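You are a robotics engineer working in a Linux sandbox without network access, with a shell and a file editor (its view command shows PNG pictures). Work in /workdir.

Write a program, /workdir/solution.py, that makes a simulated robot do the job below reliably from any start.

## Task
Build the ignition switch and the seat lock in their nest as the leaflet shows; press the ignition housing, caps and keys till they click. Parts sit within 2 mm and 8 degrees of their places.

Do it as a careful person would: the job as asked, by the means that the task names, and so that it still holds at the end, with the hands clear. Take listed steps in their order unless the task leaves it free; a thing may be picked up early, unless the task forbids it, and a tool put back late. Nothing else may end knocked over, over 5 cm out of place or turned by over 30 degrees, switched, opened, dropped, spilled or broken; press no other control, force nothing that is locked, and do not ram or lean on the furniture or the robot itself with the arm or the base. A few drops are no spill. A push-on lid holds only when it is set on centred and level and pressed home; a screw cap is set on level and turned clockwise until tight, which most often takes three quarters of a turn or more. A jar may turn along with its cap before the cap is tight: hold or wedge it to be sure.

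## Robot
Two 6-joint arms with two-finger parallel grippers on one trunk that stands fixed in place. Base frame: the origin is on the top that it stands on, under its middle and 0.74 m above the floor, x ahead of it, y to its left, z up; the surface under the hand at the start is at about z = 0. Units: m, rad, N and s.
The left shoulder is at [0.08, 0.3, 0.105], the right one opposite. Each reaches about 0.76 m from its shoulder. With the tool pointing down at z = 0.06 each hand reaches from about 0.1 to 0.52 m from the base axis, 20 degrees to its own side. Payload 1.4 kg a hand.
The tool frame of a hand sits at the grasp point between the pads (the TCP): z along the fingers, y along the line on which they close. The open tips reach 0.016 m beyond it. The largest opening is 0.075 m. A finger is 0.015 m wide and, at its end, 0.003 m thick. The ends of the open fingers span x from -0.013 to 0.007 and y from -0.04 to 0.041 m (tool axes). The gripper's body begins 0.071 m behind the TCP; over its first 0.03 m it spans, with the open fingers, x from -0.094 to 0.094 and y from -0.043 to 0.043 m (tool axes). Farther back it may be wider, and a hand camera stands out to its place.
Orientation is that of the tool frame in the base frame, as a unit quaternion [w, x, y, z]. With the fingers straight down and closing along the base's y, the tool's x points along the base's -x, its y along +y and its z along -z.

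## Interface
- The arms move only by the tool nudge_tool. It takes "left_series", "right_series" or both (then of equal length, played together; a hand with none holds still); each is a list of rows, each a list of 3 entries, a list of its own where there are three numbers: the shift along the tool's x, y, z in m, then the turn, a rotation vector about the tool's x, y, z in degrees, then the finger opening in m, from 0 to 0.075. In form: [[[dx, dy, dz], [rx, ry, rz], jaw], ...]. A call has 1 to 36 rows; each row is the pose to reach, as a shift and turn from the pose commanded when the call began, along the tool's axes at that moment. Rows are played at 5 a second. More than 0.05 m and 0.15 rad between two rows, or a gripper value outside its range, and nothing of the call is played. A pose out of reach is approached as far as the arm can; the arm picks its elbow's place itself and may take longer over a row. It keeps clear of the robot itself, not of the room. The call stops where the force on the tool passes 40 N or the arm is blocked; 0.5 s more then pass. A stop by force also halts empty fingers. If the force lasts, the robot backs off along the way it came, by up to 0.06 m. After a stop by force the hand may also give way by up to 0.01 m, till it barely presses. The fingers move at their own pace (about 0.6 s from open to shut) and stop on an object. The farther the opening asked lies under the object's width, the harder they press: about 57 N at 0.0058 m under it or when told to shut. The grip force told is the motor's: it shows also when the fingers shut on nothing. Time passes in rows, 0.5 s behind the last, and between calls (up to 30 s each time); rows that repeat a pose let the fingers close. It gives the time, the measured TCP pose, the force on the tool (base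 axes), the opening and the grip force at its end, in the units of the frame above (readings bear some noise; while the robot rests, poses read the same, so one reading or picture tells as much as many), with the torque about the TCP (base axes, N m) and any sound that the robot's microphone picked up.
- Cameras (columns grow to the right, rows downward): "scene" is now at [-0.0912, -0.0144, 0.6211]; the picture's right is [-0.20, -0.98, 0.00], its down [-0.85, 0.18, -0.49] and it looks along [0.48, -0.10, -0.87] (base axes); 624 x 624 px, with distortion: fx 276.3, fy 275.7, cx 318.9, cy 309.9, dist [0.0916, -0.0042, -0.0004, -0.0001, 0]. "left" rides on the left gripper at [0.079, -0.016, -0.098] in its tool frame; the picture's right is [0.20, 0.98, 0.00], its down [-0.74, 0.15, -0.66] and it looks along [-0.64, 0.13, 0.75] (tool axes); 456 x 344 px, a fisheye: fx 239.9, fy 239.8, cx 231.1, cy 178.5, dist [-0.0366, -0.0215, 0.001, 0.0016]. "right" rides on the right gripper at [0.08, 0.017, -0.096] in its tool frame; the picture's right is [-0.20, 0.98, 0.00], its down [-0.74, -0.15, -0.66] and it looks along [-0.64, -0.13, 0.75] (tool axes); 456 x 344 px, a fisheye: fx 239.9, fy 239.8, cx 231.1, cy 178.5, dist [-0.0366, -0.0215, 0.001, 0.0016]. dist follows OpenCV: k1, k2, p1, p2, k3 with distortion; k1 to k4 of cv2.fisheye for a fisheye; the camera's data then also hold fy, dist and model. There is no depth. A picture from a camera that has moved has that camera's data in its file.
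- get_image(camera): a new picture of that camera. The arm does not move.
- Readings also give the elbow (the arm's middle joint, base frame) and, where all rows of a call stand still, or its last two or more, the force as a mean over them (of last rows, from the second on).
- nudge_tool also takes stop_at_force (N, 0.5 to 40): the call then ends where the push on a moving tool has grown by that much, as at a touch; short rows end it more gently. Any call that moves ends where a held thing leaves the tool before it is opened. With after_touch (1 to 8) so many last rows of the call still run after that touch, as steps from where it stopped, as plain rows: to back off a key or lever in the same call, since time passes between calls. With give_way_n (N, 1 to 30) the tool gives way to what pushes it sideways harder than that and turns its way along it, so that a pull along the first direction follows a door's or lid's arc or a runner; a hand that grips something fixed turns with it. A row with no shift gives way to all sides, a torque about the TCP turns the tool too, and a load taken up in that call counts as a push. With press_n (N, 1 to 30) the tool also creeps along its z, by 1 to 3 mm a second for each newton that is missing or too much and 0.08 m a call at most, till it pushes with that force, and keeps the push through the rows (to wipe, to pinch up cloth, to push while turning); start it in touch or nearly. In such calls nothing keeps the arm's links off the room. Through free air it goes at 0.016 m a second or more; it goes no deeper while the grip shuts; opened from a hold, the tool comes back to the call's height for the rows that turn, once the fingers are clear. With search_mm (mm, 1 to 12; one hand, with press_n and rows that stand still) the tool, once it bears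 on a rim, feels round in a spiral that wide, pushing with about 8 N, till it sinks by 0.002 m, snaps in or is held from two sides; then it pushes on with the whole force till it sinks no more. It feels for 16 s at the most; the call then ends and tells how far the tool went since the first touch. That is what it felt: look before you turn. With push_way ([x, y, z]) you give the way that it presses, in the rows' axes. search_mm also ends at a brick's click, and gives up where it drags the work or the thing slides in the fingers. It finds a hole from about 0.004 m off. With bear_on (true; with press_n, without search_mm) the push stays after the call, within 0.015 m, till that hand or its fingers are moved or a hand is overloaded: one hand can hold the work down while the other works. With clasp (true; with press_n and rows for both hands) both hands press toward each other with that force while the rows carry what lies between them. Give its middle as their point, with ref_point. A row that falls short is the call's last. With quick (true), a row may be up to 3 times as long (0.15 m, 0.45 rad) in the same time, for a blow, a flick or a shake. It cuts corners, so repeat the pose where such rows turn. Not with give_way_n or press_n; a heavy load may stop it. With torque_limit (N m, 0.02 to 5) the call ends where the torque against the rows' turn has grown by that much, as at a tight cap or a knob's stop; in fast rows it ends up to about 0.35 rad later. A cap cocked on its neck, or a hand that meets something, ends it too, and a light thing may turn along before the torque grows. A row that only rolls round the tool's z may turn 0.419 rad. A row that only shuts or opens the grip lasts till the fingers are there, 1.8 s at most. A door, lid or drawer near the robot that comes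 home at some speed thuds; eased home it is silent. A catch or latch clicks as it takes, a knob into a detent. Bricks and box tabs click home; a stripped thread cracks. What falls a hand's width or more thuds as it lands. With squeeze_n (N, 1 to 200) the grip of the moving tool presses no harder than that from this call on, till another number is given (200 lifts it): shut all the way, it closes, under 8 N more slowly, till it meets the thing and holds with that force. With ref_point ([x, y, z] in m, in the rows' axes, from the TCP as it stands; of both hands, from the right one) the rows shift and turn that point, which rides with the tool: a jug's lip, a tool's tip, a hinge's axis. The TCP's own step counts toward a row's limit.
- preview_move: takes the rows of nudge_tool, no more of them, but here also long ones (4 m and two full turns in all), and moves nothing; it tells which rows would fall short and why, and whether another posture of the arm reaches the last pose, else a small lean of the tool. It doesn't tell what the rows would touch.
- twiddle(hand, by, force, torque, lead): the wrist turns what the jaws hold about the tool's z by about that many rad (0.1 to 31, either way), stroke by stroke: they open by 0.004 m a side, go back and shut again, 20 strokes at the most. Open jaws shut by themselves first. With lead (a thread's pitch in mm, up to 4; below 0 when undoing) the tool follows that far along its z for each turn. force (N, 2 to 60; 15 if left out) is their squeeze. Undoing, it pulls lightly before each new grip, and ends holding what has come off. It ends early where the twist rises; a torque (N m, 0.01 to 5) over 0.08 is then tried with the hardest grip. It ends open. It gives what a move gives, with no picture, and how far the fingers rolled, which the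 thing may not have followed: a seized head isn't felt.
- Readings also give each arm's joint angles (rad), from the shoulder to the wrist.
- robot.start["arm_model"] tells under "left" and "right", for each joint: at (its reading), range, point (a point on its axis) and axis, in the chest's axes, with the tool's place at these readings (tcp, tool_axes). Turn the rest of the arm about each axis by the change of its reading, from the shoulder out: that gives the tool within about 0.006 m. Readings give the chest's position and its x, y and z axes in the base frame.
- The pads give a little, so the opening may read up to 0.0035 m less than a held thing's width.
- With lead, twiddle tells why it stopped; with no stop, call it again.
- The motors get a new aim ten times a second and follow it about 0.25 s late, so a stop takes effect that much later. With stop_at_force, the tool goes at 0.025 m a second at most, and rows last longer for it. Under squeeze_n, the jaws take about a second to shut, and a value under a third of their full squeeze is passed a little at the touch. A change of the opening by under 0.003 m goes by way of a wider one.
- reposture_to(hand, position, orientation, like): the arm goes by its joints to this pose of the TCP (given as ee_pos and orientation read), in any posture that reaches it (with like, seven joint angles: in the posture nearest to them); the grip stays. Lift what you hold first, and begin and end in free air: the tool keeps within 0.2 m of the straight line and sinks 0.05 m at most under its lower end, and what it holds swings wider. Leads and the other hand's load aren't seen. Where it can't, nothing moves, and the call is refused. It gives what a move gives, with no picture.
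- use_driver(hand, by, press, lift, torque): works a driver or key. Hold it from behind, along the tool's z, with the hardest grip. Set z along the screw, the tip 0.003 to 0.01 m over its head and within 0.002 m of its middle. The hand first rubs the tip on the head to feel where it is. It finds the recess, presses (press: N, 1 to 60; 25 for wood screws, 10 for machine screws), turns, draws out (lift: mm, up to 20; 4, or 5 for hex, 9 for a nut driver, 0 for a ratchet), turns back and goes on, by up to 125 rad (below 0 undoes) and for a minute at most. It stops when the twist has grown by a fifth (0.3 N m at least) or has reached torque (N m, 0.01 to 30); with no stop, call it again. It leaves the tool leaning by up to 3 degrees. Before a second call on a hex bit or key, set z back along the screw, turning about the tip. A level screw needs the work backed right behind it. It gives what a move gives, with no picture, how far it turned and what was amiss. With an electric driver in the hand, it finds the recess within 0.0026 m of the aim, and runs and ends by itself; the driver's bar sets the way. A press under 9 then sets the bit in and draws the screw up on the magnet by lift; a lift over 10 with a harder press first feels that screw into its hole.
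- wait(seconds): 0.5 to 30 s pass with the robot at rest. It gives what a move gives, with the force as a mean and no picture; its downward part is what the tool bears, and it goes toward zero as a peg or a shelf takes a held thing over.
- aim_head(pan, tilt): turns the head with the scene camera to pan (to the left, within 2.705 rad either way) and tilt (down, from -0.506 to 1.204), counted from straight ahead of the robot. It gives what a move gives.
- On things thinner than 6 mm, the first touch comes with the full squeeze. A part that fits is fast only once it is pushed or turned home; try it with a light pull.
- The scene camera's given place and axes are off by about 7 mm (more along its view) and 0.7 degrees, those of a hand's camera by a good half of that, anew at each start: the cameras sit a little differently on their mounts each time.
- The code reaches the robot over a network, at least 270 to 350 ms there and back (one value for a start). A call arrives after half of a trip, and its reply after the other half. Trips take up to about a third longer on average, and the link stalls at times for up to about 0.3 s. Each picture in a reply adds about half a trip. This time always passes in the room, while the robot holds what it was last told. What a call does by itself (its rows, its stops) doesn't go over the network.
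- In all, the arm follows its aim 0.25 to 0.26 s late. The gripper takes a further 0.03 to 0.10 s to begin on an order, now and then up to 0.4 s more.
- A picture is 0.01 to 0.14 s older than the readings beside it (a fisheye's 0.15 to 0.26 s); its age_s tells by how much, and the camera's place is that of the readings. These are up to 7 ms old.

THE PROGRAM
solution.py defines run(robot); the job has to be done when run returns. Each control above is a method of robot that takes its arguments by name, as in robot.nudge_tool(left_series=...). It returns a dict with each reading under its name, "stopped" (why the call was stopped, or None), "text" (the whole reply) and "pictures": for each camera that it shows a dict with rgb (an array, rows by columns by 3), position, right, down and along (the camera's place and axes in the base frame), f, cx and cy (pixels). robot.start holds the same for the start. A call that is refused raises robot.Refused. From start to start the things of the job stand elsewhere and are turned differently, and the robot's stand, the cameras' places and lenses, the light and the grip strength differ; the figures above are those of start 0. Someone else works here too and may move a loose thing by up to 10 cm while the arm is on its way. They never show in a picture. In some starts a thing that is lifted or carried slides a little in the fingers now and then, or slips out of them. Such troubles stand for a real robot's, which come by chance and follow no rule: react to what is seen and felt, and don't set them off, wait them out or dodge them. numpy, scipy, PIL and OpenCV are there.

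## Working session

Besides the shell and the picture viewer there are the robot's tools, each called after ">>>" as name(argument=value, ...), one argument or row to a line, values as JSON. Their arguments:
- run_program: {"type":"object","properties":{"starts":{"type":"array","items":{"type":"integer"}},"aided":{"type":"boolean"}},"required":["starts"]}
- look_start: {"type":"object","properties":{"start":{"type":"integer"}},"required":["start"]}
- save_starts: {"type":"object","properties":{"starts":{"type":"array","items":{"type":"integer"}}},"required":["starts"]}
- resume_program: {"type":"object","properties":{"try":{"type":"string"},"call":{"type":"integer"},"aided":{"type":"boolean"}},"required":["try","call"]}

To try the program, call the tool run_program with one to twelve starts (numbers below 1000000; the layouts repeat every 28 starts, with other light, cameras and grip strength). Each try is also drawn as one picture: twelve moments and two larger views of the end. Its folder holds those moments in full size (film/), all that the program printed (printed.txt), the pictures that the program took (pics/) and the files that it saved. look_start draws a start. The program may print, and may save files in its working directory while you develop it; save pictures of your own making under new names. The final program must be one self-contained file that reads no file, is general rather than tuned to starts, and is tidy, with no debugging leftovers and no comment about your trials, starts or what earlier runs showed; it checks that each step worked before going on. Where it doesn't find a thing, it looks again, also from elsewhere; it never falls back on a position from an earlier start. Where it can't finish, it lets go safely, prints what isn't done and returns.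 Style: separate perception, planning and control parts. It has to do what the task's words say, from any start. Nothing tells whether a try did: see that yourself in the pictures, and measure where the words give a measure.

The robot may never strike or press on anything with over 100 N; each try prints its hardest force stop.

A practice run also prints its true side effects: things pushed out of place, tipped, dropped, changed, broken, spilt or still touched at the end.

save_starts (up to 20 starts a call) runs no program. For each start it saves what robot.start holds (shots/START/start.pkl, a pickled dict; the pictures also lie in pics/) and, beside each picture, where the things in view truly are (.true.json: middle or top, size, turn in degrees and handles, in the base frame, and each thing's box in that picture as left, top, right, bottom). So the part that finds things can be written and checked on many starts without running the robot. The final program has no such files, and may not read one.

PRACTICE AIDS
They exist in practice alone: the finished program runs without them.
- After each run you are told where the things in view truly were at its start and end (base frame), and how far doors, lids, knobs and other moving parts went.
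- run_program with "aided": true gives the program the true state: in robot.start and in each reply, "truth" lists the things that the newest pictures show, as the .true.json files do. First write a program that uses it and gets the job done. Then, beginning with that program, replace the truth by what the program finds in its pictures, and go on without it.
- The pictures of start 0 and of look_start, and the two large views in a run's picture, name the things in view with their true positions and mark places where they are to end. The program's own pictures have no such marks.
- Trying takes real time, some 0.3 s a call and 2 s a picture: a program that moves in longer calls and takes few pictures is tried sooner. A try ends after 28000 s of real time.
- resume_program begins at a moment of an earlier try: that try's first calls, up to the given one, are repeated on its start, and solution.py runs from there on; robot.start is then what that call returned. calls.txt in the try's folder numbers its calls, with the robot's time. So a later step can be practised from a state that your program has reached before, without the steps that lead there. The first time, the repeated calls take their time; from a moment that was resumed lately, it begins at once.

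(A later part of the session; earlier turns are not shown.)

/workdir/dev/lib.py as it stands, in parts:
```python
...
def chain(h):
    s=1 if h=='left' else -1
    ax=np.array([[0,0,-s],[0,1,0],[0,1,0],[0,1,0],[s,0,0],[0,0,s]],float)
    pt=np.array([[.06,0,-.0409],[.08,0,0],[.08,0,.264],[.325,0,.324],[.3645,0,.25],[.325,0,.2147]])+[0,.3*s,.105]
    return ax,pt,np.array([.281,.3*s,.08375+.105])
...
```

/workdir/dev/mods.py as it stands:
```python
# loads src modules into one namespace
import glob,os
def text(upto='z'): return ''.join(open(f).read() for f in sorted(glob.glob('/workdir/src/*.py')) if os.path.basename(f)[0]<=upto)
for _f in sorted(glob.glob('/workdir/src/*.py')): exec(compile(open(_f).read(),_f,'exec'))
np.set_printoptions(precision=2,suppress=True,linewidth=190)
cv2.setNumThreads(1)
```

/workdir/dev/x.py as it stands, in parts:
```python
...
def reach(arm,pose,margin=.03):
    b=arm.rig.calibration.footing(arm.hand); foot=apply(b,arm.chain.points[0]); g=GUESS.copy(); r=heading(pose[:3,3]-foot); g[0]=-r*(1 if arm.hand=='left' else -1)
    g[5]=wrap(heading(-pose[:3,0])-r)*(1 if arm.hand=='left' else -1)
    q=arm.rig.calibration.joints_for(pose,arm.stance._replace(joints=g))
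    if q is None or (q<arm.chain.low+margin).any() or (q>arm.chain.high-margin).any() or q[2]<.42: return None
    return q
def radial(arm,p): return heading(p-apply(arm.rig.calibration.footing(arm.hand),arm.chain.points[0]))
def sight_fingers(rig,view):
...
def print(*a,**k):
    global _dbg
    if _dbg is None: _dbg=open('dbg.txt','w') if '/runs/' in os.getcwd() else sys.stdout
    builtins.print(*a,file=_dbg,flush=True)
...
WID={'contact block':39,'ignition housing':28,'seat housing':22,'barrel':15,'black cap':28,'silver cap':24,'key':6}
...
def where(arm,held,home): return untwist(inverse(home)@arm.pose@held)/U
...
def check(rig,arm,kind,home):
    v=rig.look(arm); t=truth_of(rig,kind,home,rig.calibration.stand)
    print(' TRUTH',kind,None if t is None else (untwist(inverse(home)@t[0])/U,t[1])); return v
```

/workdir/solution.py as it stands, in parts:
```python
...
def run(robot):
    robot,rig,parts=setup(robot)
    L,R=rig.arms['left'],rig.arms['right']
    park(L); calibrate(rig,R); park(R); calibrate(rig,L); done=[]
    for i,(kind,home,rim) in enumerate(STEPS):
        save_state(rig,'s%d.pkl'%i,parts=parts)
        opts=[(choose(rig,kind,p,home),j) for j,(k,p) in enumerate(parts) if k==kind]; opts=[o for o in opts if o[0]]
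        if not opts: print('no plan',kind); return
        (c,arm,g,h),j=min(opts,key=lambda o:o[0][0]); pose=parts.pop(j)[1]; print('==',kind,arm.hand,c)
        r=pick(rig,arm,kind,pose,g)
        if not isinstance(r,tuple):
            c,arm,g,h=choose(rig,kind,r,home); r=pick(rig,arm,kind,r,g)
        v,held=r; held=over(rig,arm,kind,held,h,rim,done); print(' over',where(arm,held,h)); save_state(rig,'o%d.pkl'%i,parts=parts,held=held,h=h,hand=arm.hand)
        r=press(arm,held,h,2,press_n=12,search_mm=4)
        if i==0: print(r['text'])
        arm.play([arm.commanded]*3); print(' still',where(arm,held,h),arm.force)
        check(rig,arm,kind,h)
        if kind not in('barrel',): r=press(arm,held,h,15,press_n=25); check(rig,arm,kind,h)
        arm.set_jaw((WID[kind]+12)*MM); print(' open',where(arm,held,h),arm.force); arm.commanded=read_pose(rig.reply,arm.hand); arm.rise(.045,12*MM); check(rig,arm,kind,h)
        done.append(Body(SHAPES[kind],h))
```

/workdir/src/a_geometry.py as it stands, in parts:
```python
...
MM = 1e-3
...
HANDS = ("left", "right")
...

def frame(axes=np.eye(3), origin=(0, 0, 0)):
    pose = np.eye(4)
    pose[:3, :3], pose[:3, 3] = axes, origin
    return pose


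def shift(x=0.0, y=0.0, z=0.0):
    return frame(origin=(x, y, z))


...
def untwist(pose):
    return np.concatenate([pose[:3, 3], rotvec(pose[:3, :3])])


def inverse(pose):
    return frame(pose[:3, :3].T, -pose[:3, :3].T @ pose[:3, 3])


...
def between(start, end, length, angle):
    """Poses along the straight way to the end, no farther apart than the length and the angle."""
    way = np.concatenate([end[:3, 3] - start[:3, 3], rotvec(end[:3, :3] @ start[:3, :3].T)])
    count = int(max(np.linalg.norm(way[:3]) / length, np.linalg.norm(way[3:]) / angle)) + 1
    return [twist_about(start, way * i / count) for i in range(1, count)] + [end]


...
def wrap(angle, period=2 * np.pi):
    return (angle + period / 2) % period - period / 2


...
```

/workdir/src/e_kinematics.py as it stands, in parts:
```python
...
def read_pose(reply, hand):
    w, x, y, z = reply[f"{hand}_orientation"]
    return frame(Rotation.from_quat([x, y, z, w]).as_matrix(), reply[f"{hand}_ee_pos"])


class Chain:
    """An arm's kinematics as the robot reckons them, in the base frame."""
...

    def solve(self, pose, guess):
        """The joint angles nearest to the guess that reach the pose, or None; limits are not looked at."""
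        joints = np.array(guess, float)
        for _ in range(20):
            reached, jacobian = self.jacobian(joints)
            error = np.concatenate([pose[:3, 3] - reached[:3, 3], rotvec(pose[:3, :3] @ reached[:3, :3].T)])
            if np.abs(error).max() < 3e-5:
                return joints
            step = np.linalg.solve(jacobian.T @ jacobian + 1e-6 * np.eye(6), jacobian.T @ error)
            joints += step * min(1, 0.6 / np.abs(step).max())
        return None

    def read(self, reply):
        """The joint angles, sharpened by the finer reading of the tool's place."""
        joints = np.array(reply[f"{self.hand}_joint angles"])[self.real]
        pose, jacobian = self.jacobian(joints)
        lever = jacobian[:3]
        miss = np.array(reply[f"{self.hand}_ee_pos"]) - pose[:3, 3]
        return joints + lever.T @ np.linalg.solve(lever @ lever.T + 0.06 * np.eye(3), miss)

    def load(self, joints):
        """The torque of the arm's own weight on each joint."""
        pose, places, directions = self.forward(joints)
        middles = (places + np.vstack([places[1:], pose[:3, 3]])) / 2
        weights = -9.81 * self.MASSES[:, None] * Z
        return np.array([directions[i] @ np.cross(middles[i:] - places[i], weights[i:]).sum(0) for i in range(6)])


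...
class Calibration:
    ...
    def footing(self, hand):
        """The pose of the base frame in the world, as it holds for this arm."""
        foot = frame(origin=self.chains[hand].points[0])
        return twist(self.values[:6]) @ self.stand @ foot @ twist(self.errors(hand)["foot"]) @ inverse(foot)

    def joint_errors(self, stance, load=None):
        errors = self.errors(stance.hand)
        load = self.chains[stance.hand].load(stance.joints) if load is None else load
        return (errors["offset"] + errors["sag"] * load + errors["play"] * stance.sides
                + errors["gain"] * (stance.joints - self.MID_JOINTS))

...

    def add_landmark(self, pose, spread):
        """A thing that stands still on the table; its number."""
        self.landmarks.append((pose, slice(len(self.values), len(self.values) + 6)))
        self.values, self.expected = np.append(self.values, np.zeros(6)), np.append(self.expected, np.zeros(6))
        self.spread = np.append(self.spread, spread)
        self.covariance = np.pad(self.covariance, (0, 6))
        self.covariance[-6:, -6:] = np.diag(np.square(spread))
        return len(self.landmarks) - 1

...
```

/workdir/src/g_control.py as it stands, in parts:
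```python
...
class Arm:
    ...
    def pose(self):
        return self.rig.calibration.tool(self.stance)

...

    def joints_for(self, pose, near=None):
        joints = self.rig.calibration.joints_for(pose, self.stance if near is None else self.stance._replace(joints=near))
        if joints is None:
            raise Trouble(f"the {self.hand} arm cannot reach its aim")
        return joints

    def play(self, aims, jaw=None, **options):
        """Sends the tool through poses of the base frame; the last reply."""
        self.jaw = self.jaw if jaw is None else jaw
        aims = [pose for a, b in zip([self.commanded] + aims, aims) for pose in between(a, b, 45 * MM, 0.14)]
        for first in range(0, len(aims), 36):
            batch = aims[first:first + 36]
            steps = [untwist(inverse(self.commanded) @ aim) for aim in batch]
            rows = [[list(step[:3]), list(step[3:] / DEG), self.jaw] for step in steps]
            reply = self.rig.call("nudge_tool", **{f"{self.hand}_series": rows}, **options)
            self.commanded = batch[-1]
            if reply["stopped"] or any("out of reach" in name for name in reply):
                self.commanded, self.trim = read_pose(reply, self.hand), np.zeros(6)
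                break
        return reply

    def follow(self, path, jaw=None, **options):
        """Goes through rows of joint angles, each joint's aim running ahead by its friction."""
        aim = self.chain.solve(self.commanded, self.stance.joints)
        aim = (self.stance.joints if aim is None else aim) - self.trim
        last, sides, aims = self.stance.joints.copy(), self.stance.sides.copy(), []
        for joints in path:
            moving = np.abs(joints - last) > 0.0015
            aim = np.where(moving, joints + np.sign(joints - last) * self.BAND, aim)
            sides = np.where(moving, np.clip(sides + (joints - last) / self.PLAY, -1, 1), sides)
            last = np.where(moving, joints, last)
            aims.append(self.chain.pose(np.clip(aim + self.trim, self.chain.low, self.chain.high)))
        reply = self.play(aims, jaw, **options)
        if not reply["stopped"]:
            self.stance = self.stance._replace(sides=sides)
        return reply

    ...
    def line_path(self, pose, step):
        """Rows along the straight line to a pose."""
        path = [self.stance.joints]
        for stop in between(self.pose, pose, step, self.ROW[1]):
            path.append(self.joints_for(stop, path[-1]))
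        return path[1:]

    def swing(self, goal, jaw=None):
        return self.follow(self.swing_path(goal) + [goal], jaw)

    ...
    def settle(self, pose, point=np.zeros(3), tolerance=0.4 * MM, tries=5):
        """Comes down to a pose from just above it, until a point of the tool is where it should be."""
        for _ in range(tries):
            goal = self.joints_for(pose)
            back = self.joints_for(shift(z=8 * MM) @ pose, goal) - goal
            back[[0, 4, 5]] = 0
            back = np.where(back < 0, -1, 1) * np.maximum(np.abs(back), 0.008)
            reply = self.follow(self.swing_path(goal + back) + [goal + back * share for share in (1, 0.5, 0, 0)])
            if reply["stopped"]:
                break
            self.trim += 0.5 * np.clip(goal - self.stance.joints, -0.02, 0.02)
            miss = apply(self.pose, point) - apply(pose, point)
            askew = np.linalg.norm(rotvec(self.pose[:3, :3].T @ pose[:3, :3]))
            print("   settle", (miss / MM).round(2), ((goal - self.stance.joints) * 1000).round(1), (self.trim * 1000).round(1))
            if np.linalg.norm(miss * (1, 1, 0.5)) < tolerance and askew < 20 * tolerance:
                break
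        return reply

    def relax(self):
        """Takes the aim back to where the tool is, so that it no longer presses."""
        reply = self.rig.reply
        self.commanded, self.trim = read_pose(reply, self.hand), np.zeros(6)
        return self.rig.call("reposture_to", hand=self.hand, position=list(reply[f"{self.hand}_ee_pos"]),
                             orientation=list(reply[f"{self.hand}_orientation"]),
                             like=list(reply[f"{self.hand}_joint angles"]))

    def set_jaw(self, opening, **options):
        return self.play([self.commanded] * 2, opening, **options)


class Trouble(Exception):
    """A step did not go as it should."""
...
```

```bash
cd /workdir; python - <<'EOF'
p='/workdir/src/e_kinematics.py'; s=open(p).read()
a=s.index('    def solve('); b=s.index('    def read(')
s=s[:a]+'''    def solve(self, poses):
        """The joint angles, elbow up, for one pose or many; NaN out of reach.  Limits are not looked at."""
        swivel, pitch, _, _, sideways, roll = self.axes
        foot, shoulder, elbow, wrist, pivot, hand = self.points
        centre = hand + roll * (roll @ (pivot - hand))
        motion = poses @ inverse(self.tool)
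        goal, goal_roll, goal_side = (motion[..., :3, :3] @ v for v in (centre, roll, sideways))
        goal = goal + motion[..., :3, 3] - foot
        first = angle_about(swivel, centre - foot, goal)
        goal, goal_roll, goal_side = (rotated(v, swivel, -first) for v in (goal, goal_roll, goal_side))
        total = angle_about(pitch, np.cross(pitch, roll), np.cross(pitch, goal_roll))
        span = goal + foot - shoulder - rotated(centre - wrist, pitch, total)
        upper, lower = elbow - shoulder, wrist - elbow
        a, b = np.linalg.norm(upper), np.linalg.norm(lower)
        cosine = ((span ** 2).sum(-1) - a * a - b * b) / (2 * a * b)
        third = np.arccos(np.where(np.abs(cosine) <= 1, cosine, np.nan)) - angle_about(pitch, upper, lower)
        second = angle_about(pitch, upper + rotated(lower, pitch, third), span)
        fifth = angle_about(sideways, roll, rotated(goal_roll, pitch, -total))
        sixth = angle_about(roll, sideways, rotated(rotated(goal_side, pitch, -total), sideways, -fifth))
        middle = (self.low + self.high) / 2
        return middle + wrap(self.rest + np.stack([first, second, third, total - second - third, fifth, sixth], -1) - middle)

'''+s[b:]
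a=s.index('    def joints_for('); b=s.index('    def add_landmark(')
s=s[:a]+'''    def joints_for(self, poses, stance):
        """The readings at which the tool truly has these poses, its joints' play lying as in the stance."""
        true = self.chains[stance.hand].solve(inverse(self.footing(stance.hand)) @ poses)
        if true.ndim == 1 and np.isfinite(true).all():
            stance = stance._replace(joints=true - self.joint_errors(stance))
        return true - self.joint_errors(stance)

'''+s[b:]
open(p,'w').write(s)
p='/workdir/src/a_geometry.py'; s=open(p).read()
s=s.replace('''def frame(''','''def rotated(vectors, axis, angles):
    angles = np.asarray(angles)[..., None]
    along = (vectors @ axis)[..., None] * axis
    return along + (vectors - along) * np.cos(angles) + np.cross(axis, vectors) * np.sin(angles)


def angle_about(axis, a, b):
    return np.arctan2(np.cross(a, b) @ axis, (a * b).sum(-1) - (a @ axis) * (b @ axis))


def frame(''',1)
open(p,'w').write(s)
p='/workdir/src/g_control.py'; s=open(p).read()
a=s.index('    def joints_for('); b=s.index('    def play(')
s=s[:a]+'''    def joints_for(self, pose):
        joints = self.rig.calibration.joints_for(pose, self.stance)
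        if not np.isfinite(joints).all():
            raise Trouble(f"the {self.hand} arm cannot reach its aim")
        return joints

'''+s[b:]
s=s.replace('''        aim = self.chain.solve(self.commanded, self.stance.joints)
        aim = (self.stance.joints if aim is None else aim) - self.trim
''','''        aim = self.chain.solve(self.commanded)
        aim = np.where(np.isfinite(aim), aim, self.stance.joints) - self.trim
''')
a=s.index('        path = [self.stance.joints]'); b=s.index('    def swing(')
s=s[:a]+'''        return [self.joints_for(stop) for stop in between(self.pose, pose, step, self.ROW[1])]

'''+s[b:]
s=s.replace("self.joints_for(shift(z=8 * MM) @ pose, goal)","self.joints_for(shift(z=8 * MM) @ pose)")
open(p,'w').write(s)
p='/workdir/dev/x.py'; s=open(p).read()
a=s.index("    b=arm.rig.calibration.footing(arm.hand); foot"); b=s.index("def radial")
s=s[:a]+'''    q=arm.rig.calibration.joints_for(pose,arm.stance)
    if not np.isfinite(q).all() or (q<arm.chain.low+margin).any() or (q>arm.chain.high-margin).any() or q[2]<.42: return None
    return q
'''+s[b:]
open(p,'w').write(s)
EOF
cd dev; cat > t8.py <<'EOF'
from x import *
import time
for s in (0,3,7):
  S=pickle.load(open(f'/workdir/shots/{s}/start.pkl','rb'))
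  for h in HANDS:
    c=Chain(S,h); rng=np.random.default_rng(0); Q=rng.uniform([-1.5,-.5,.5,0,1,-2],[1.5,1.2,2.2,1.5,2.1,2],(300,6)); P=np.array([c.pose(q) for q in Q]); t=time.time(); R=c.solve(P); t=time.time()-t
    ok=np.abs(R-Q).max(1)<.1; E=np.array([untwist(inverse(p)@c.pose(r)) for p,r in zip(P[ok],R[ok])])/U
    t1=time.time(); c.solve(P[0]); print(ok.mean(),np.percentile(np.abs(R-Q)[ok],95,axis=0)*1000,np.abs(E).max(0),t,time.time()-t1)
EOF
OMP_NUM_THREADS=1 python t8.py
cd ..; python - <<'EOF'
s=open('solution.py').read()
s=s.replace("arm.play([arm.commanded]*3); print(' still',where(arm,held,h),arm.force)\n        check(rig,arm,kind,h)","check(rig,arm,kind,h)")
s=s.replace("arm.set_jaw((WID[kind]+12)*MM); print(' open',where(arm,held,h),arm.force); arm.commanded=read_pose(rig.reply,arm.hand);","r=arm.relax(); print(' relax',where(arm,held,h),arm.force,r['clock']); arm.set_jaw((WID[kind]+12)*MM); print(' open',where(arm,held,h),arm.force);")
s=s.replace("        if i==0: print(r['text'])\n","")
open('solution.py','w').write(s)
EOF
```

```text
0.9833333333333333 [0.02 0.04 0.07 0.04 0.02 0.01] [0.01 0.01 0.01 0.   0.   0.  ] 0.0035927295684814453 0.002605438232421875
0.9833333333333333 [0.23 0.09 0.14 0.09 0.18 0.1 ] [0.04 0.04 0.03 0.   0.   0.  ] 0.0034568309783935547 0.0016677379608154297
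0.9833333333333333 [0.04 0.06 0.1  0.06 0.03 0.02] [0.01 0.   0.01 0.   0.   0.  ] 0.002870798110961914 0.002844095230102539
0.9833333333333333 [0.21 0.01 0.03 0.03 0.18 0.09] [0.04 0.03 0.02 0.   0.   0.  ] 0.001886606216430664 0.001842498779296875
0.9833333333333333 [0.03 0.1  0.16 0.09 0.03 0.02] [0.01 0.01 0.02 0.   0.   0.  ] 0.001989603042602539 0.001985311508178711
0.9833333333333333 [0.22 0.08 0.11 0.08 0.17 0.1 ] [0.04 0.03 0.03 0.   0.   0.  ] 0.00363922119140625 0.003003835678100586
```

>>> run_program(
  starts=[4,7,15,24],
  aided=true,
)

```text
start 4: the program ran to its end; ended at 480 s after 216 calls; force stops 1, the hardest at 40 N; side effects: none; picture: runs/011_start4/film.png
truly, at the start (base frame, m): contact block middle [0.227, 0.129, 0.01], turned 43.0 degrees; seat lock housing middle [0.356, 0.103, 0.015], turned -157.0 degrees; greased barrel middle [0.134, -0.07, 0.017], turned 54.0 degrees; greased barrel middle [0.397, 0.216, 0.017], turned -166.0 degrees; ignition housing middle [0.285, 0.32, 0.015], turned -119.0 degrees; black face cap middle [0.343, -0.206, 0.008], turned 158.0 degrees; silver face cap middle [0.135, -0.009, 0.008], turned 30.0 degrees; scooter key middle [0.333, -0.281, 0.031], turned -90.0 degrees; scooter key middle [0.333, -0.323, 0.031], turned -90.0 degrees; stock carton middle [0.65, 0.43, 0.045], turned -84.0 degrees; leaflet middle [0.56, -0.016, 0.133], turned -96.0 degrees; stock carton middle [0.66, -0.52, 0.045], turned -94.0 degrees
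truly, at the end (base frame, m): contact block middle [0.293, -0.02, 0.016], turned -90.0 degrees; seat lock housing middle [0.301, -0.094, 0.021], turned -90.0 degrees; greased barrel middle [0.298, -0.094, 0.026], turned -89.0 degrees; ignition housing middle [0.298, -0.02, 0.035], turned -90.0 degrees; black face cap middle [0.298, -0.02, 0.051], turned 180.0 degrees; silver face cap middle [0.298, -0.094, 0.037], turned 0.0 degrees; scooter key middle [0.298, -0.02, 0.056], turned -87.0 degrees; scooter key middle [0.297, -0.094, 0.042], turned -90.0 degrees; leaflet middle [0.56, -0.016, 0.133], turned -96.0 degrees

start 7: the program crashed; ended at 347 s after 139 calls; force stops 1, the hardest at 40 N; side effects: none; picture: runs/011_start7/film.png
truly, at the start (base frame, m): contact block middle [0.468, 0.202, 0.01], turned 67.0 degrees; seat lock housing middle [0.319, -0.384, 0.015], turned -35.0 degrees; greased barrel middle [0.11, 0.031, 0.017], turned -136.0 degrees; greased barrel middle [0.34, 0.102, 0.017], turned -65.0 degrees; ignition housing middle [0.375, -0.183, 0.015], turned 54.0 degrees; black face cap middle [0.19, 0.292, 0.008], turned 78.0 degrees; silver face cap middle [0.189, 0.024, 0.008], turned 155.0 degrees; scooter key middle [0.333, -0.281, 0.031], turned -90.0 degrees; scooter key middle [0.333, -0.323, 0.031], turned -90.0 degrees; leaflet middle [0.54, -0.118, 0.133], turned -85.0 degrees; stock carton middle [0.65, 0.43, 0.045], turned -84.0 degrees; stock carton middle [0.66, -0.52, 0.045], turned -94.0 degrees
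truly, at the end (base frame, m): contact block middle [0.294, -0.02, 0.016], turned -89.0 degrees; seat lock housing middle [0.301, -0.094, 0.021], turned -90.0 degrees; greased barrel middle [0.298, -0.094, 0.026], turned -98.0 degrees; greased barrel middle [0.298, -0.02, 0.04], turned -87.0 degrees; ignition housing middle [0.298, -0.02, 0.035], turned 91.0 degrees; black face cap middle [0.19, 0.292, 0.008], turned 78.0 degrees; silver face cap middle [0.189, 0.024, 0.008], turned 155.0 degrees; scooter key middle [0.333, -0.281, 0.031], turned -90.0 degrees; scooter key middle [0.333, -0.323, 0.031], turned -90.0 degrees; leaflet middle [0.543, -0.115, 0.133], turned -86.0 degrees
Traceback (most recent call last):
  File "solution.py", line 15, in run
    v,held=r; held=over(rig,arm,kind,held,h,rim,done); print(' over',where(arm,held,h)); save_state(rig,'o%d.pkl'%i,parts=parts,held=held,h=h,hand=arm.hand)
                   ~~~~^^^^^^^^^^^^^^^^^^^^^^^^^^^^^^
  File "/workdir/dev/x.py", line 134, in over
    travel(arm,at(14),top=.125); v=rig.look(arm)
    ~~~~~~^^^^^^^^^^^^^^^^^^^^^
  File "/workdir/dev/x.py", line 45, in travel
    return arm.follow(path[1:]+arm.swing_path(q,path[-1])+[q],jaw)
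                               ~~~~~~~~~~~~~~^^^^^^^^^^^^
  File "/workdir/src/g_control.py", line 76, in swing_path
    poses = [self.chain.pose(joints) for joints in np.linspace(start, goal, 9)]
                                                   ~~~~~~~~~~~^^^^^^^^^^^^^^^^
TypeError: unsupported operand type(s) for -: 'NoneType' and 'float'

start 15: the program ran to its end; ended at 504 s after 211 calls; force stops 1, the hardest at 41 N; side effects: none; picture: runs/011_start15/film.png
truly, at the start (base frame, m): contact block middle [0.317, -0.049, 0.01], turned 39.0 degrees; seat lock housing middle [0.14, -0.134, 0.015], turned -146.0 degrees; greased barrel middle [0.154, 0.188, 0.017], turned 136.0 degrees; greased barrel middle [0.375, 0.289, 0.017], turned -38.0 degrees; ignition housing middle [0.397, 0.207, 0.015], turned -137.0 degrees; black face cap middle [0.162, 0.05, 0.008], turned 154.0 degrees; silver face cap middle [0.367, 0.02, 0.008], turned -152.0 degrees; scooter key middle [0.283, -0.231, 0.031], turned -90.0 degrees; scooter key middle [0.283, -0.273, 0.031], turned -90.0 degrees; leaflet middle [0.507, -0.12, 0.133], turned -89.0 degrees; stock carton middle [0.6, 0.48, 0.045], turned -84.0 degrees; stock carton middle [0.61, -0.47, 0.045], turned -94.0 degrees
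truly, at the end (base frame, m): contact block middle [0.243, 0.03, 0.016], turned -90.0 degrees; seat lock housing middle [0.162, -0.119, 0.015], turned -136.0 degrees; greased barrel middle [0.245, -0.044, 0.016], turned 84.0 degrees; greased barrel middle [0.248, 0.031, 0.04], turned -92.0 degrees; ignition housing middle [0.397, 0.204, 0.015], turned -136.0 degrees; black face cap middle [0.163, 0.052, 0.008], turned 151.0 degrees; silver face cap middle [0.231, -0.043, 0.024], turned -169.0 degrees; scooter key middle [0.229, -0.046, 0.041], turned -94.0 degrees; scooter key middle [0.248, 0.031, 0.056], turned -92.0 degrees; leaflet middle [0.511, -0.12, 0.133], turned -90.0 degrees; stock carton middle [0.6, 0.48, 0.045], turned -84.0 degrees

start 24: the program ran to its end; ended at 470 s after 209 calls; force stops 0; side effects: none; picture: runs/011_start24/film.png
truly, at the start (base frame, m): contact block middle [0.207, 0.116, 0.01], turned -76.0 degrees; seat lock housing middle [0.098, 0.012, 0.015], turned -91.0 degrees; greased barrel middle [0.255, 0.152, 0.017], turned 84.0 degrees; greased barrel middle [0.283, 0.319, 0.017], turned 49.0 degrees; ignition housing middle [0.351, 0.013, 0.015], turned 180.0 degrees; black face cap middle [0.353, 0.286, 0.008], turned 178.0 degrees; silver face cap middle [0.312, -0.193, 0.008], turned -100.0 degrees; scooter key middle [0.283, -0.281, 0.031], turned -90.0 degrees; scooter key middle [0.283, -0.323, 0.031], turned -90.0 degrees; leaflet middle [0.504, -0.082, 0.133], turned -90.0 degrees; stock carton middle [0.6, 0.43, 0.045], turned -84.0 degrees; stock carton middle [0.61, -0.52, 0.045], turned -94.0 degrees
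truly, at the end (base frame, m): contact block middle [0.243, -0.02, 0.016], turned -90.0 degrees; seat lock housing middle [0.251, -0.094, 0.021], turned -89.0 degrees; greased barrel middle [0.248, -0.019, 0.04], turned 92.0 degrees; greased barrel middle [0.247, -0.094, 0.026], turned 90.0 degrees; ignition housing middle [0.248, -0.02, 0.035], turned 91.0 degrees; black face cap middle [0.248, -0.02, 0.051], turned 122.0 degrees; silver face cap middle [0.248, -0.094, 0.037], turned -75.0 degrees; scooter key middle [0.247, -0.019, 0.056], turned -93.0 degrees; scooter key middle [0.247, -0.094, 0.042], turned -91.0 degrees; leaflet middle [0.504, -0.082, 0.133], turned -90.0 degrees; stock carton middle [0.6, 0.43, 0.045], turned -84.0 degrees
```

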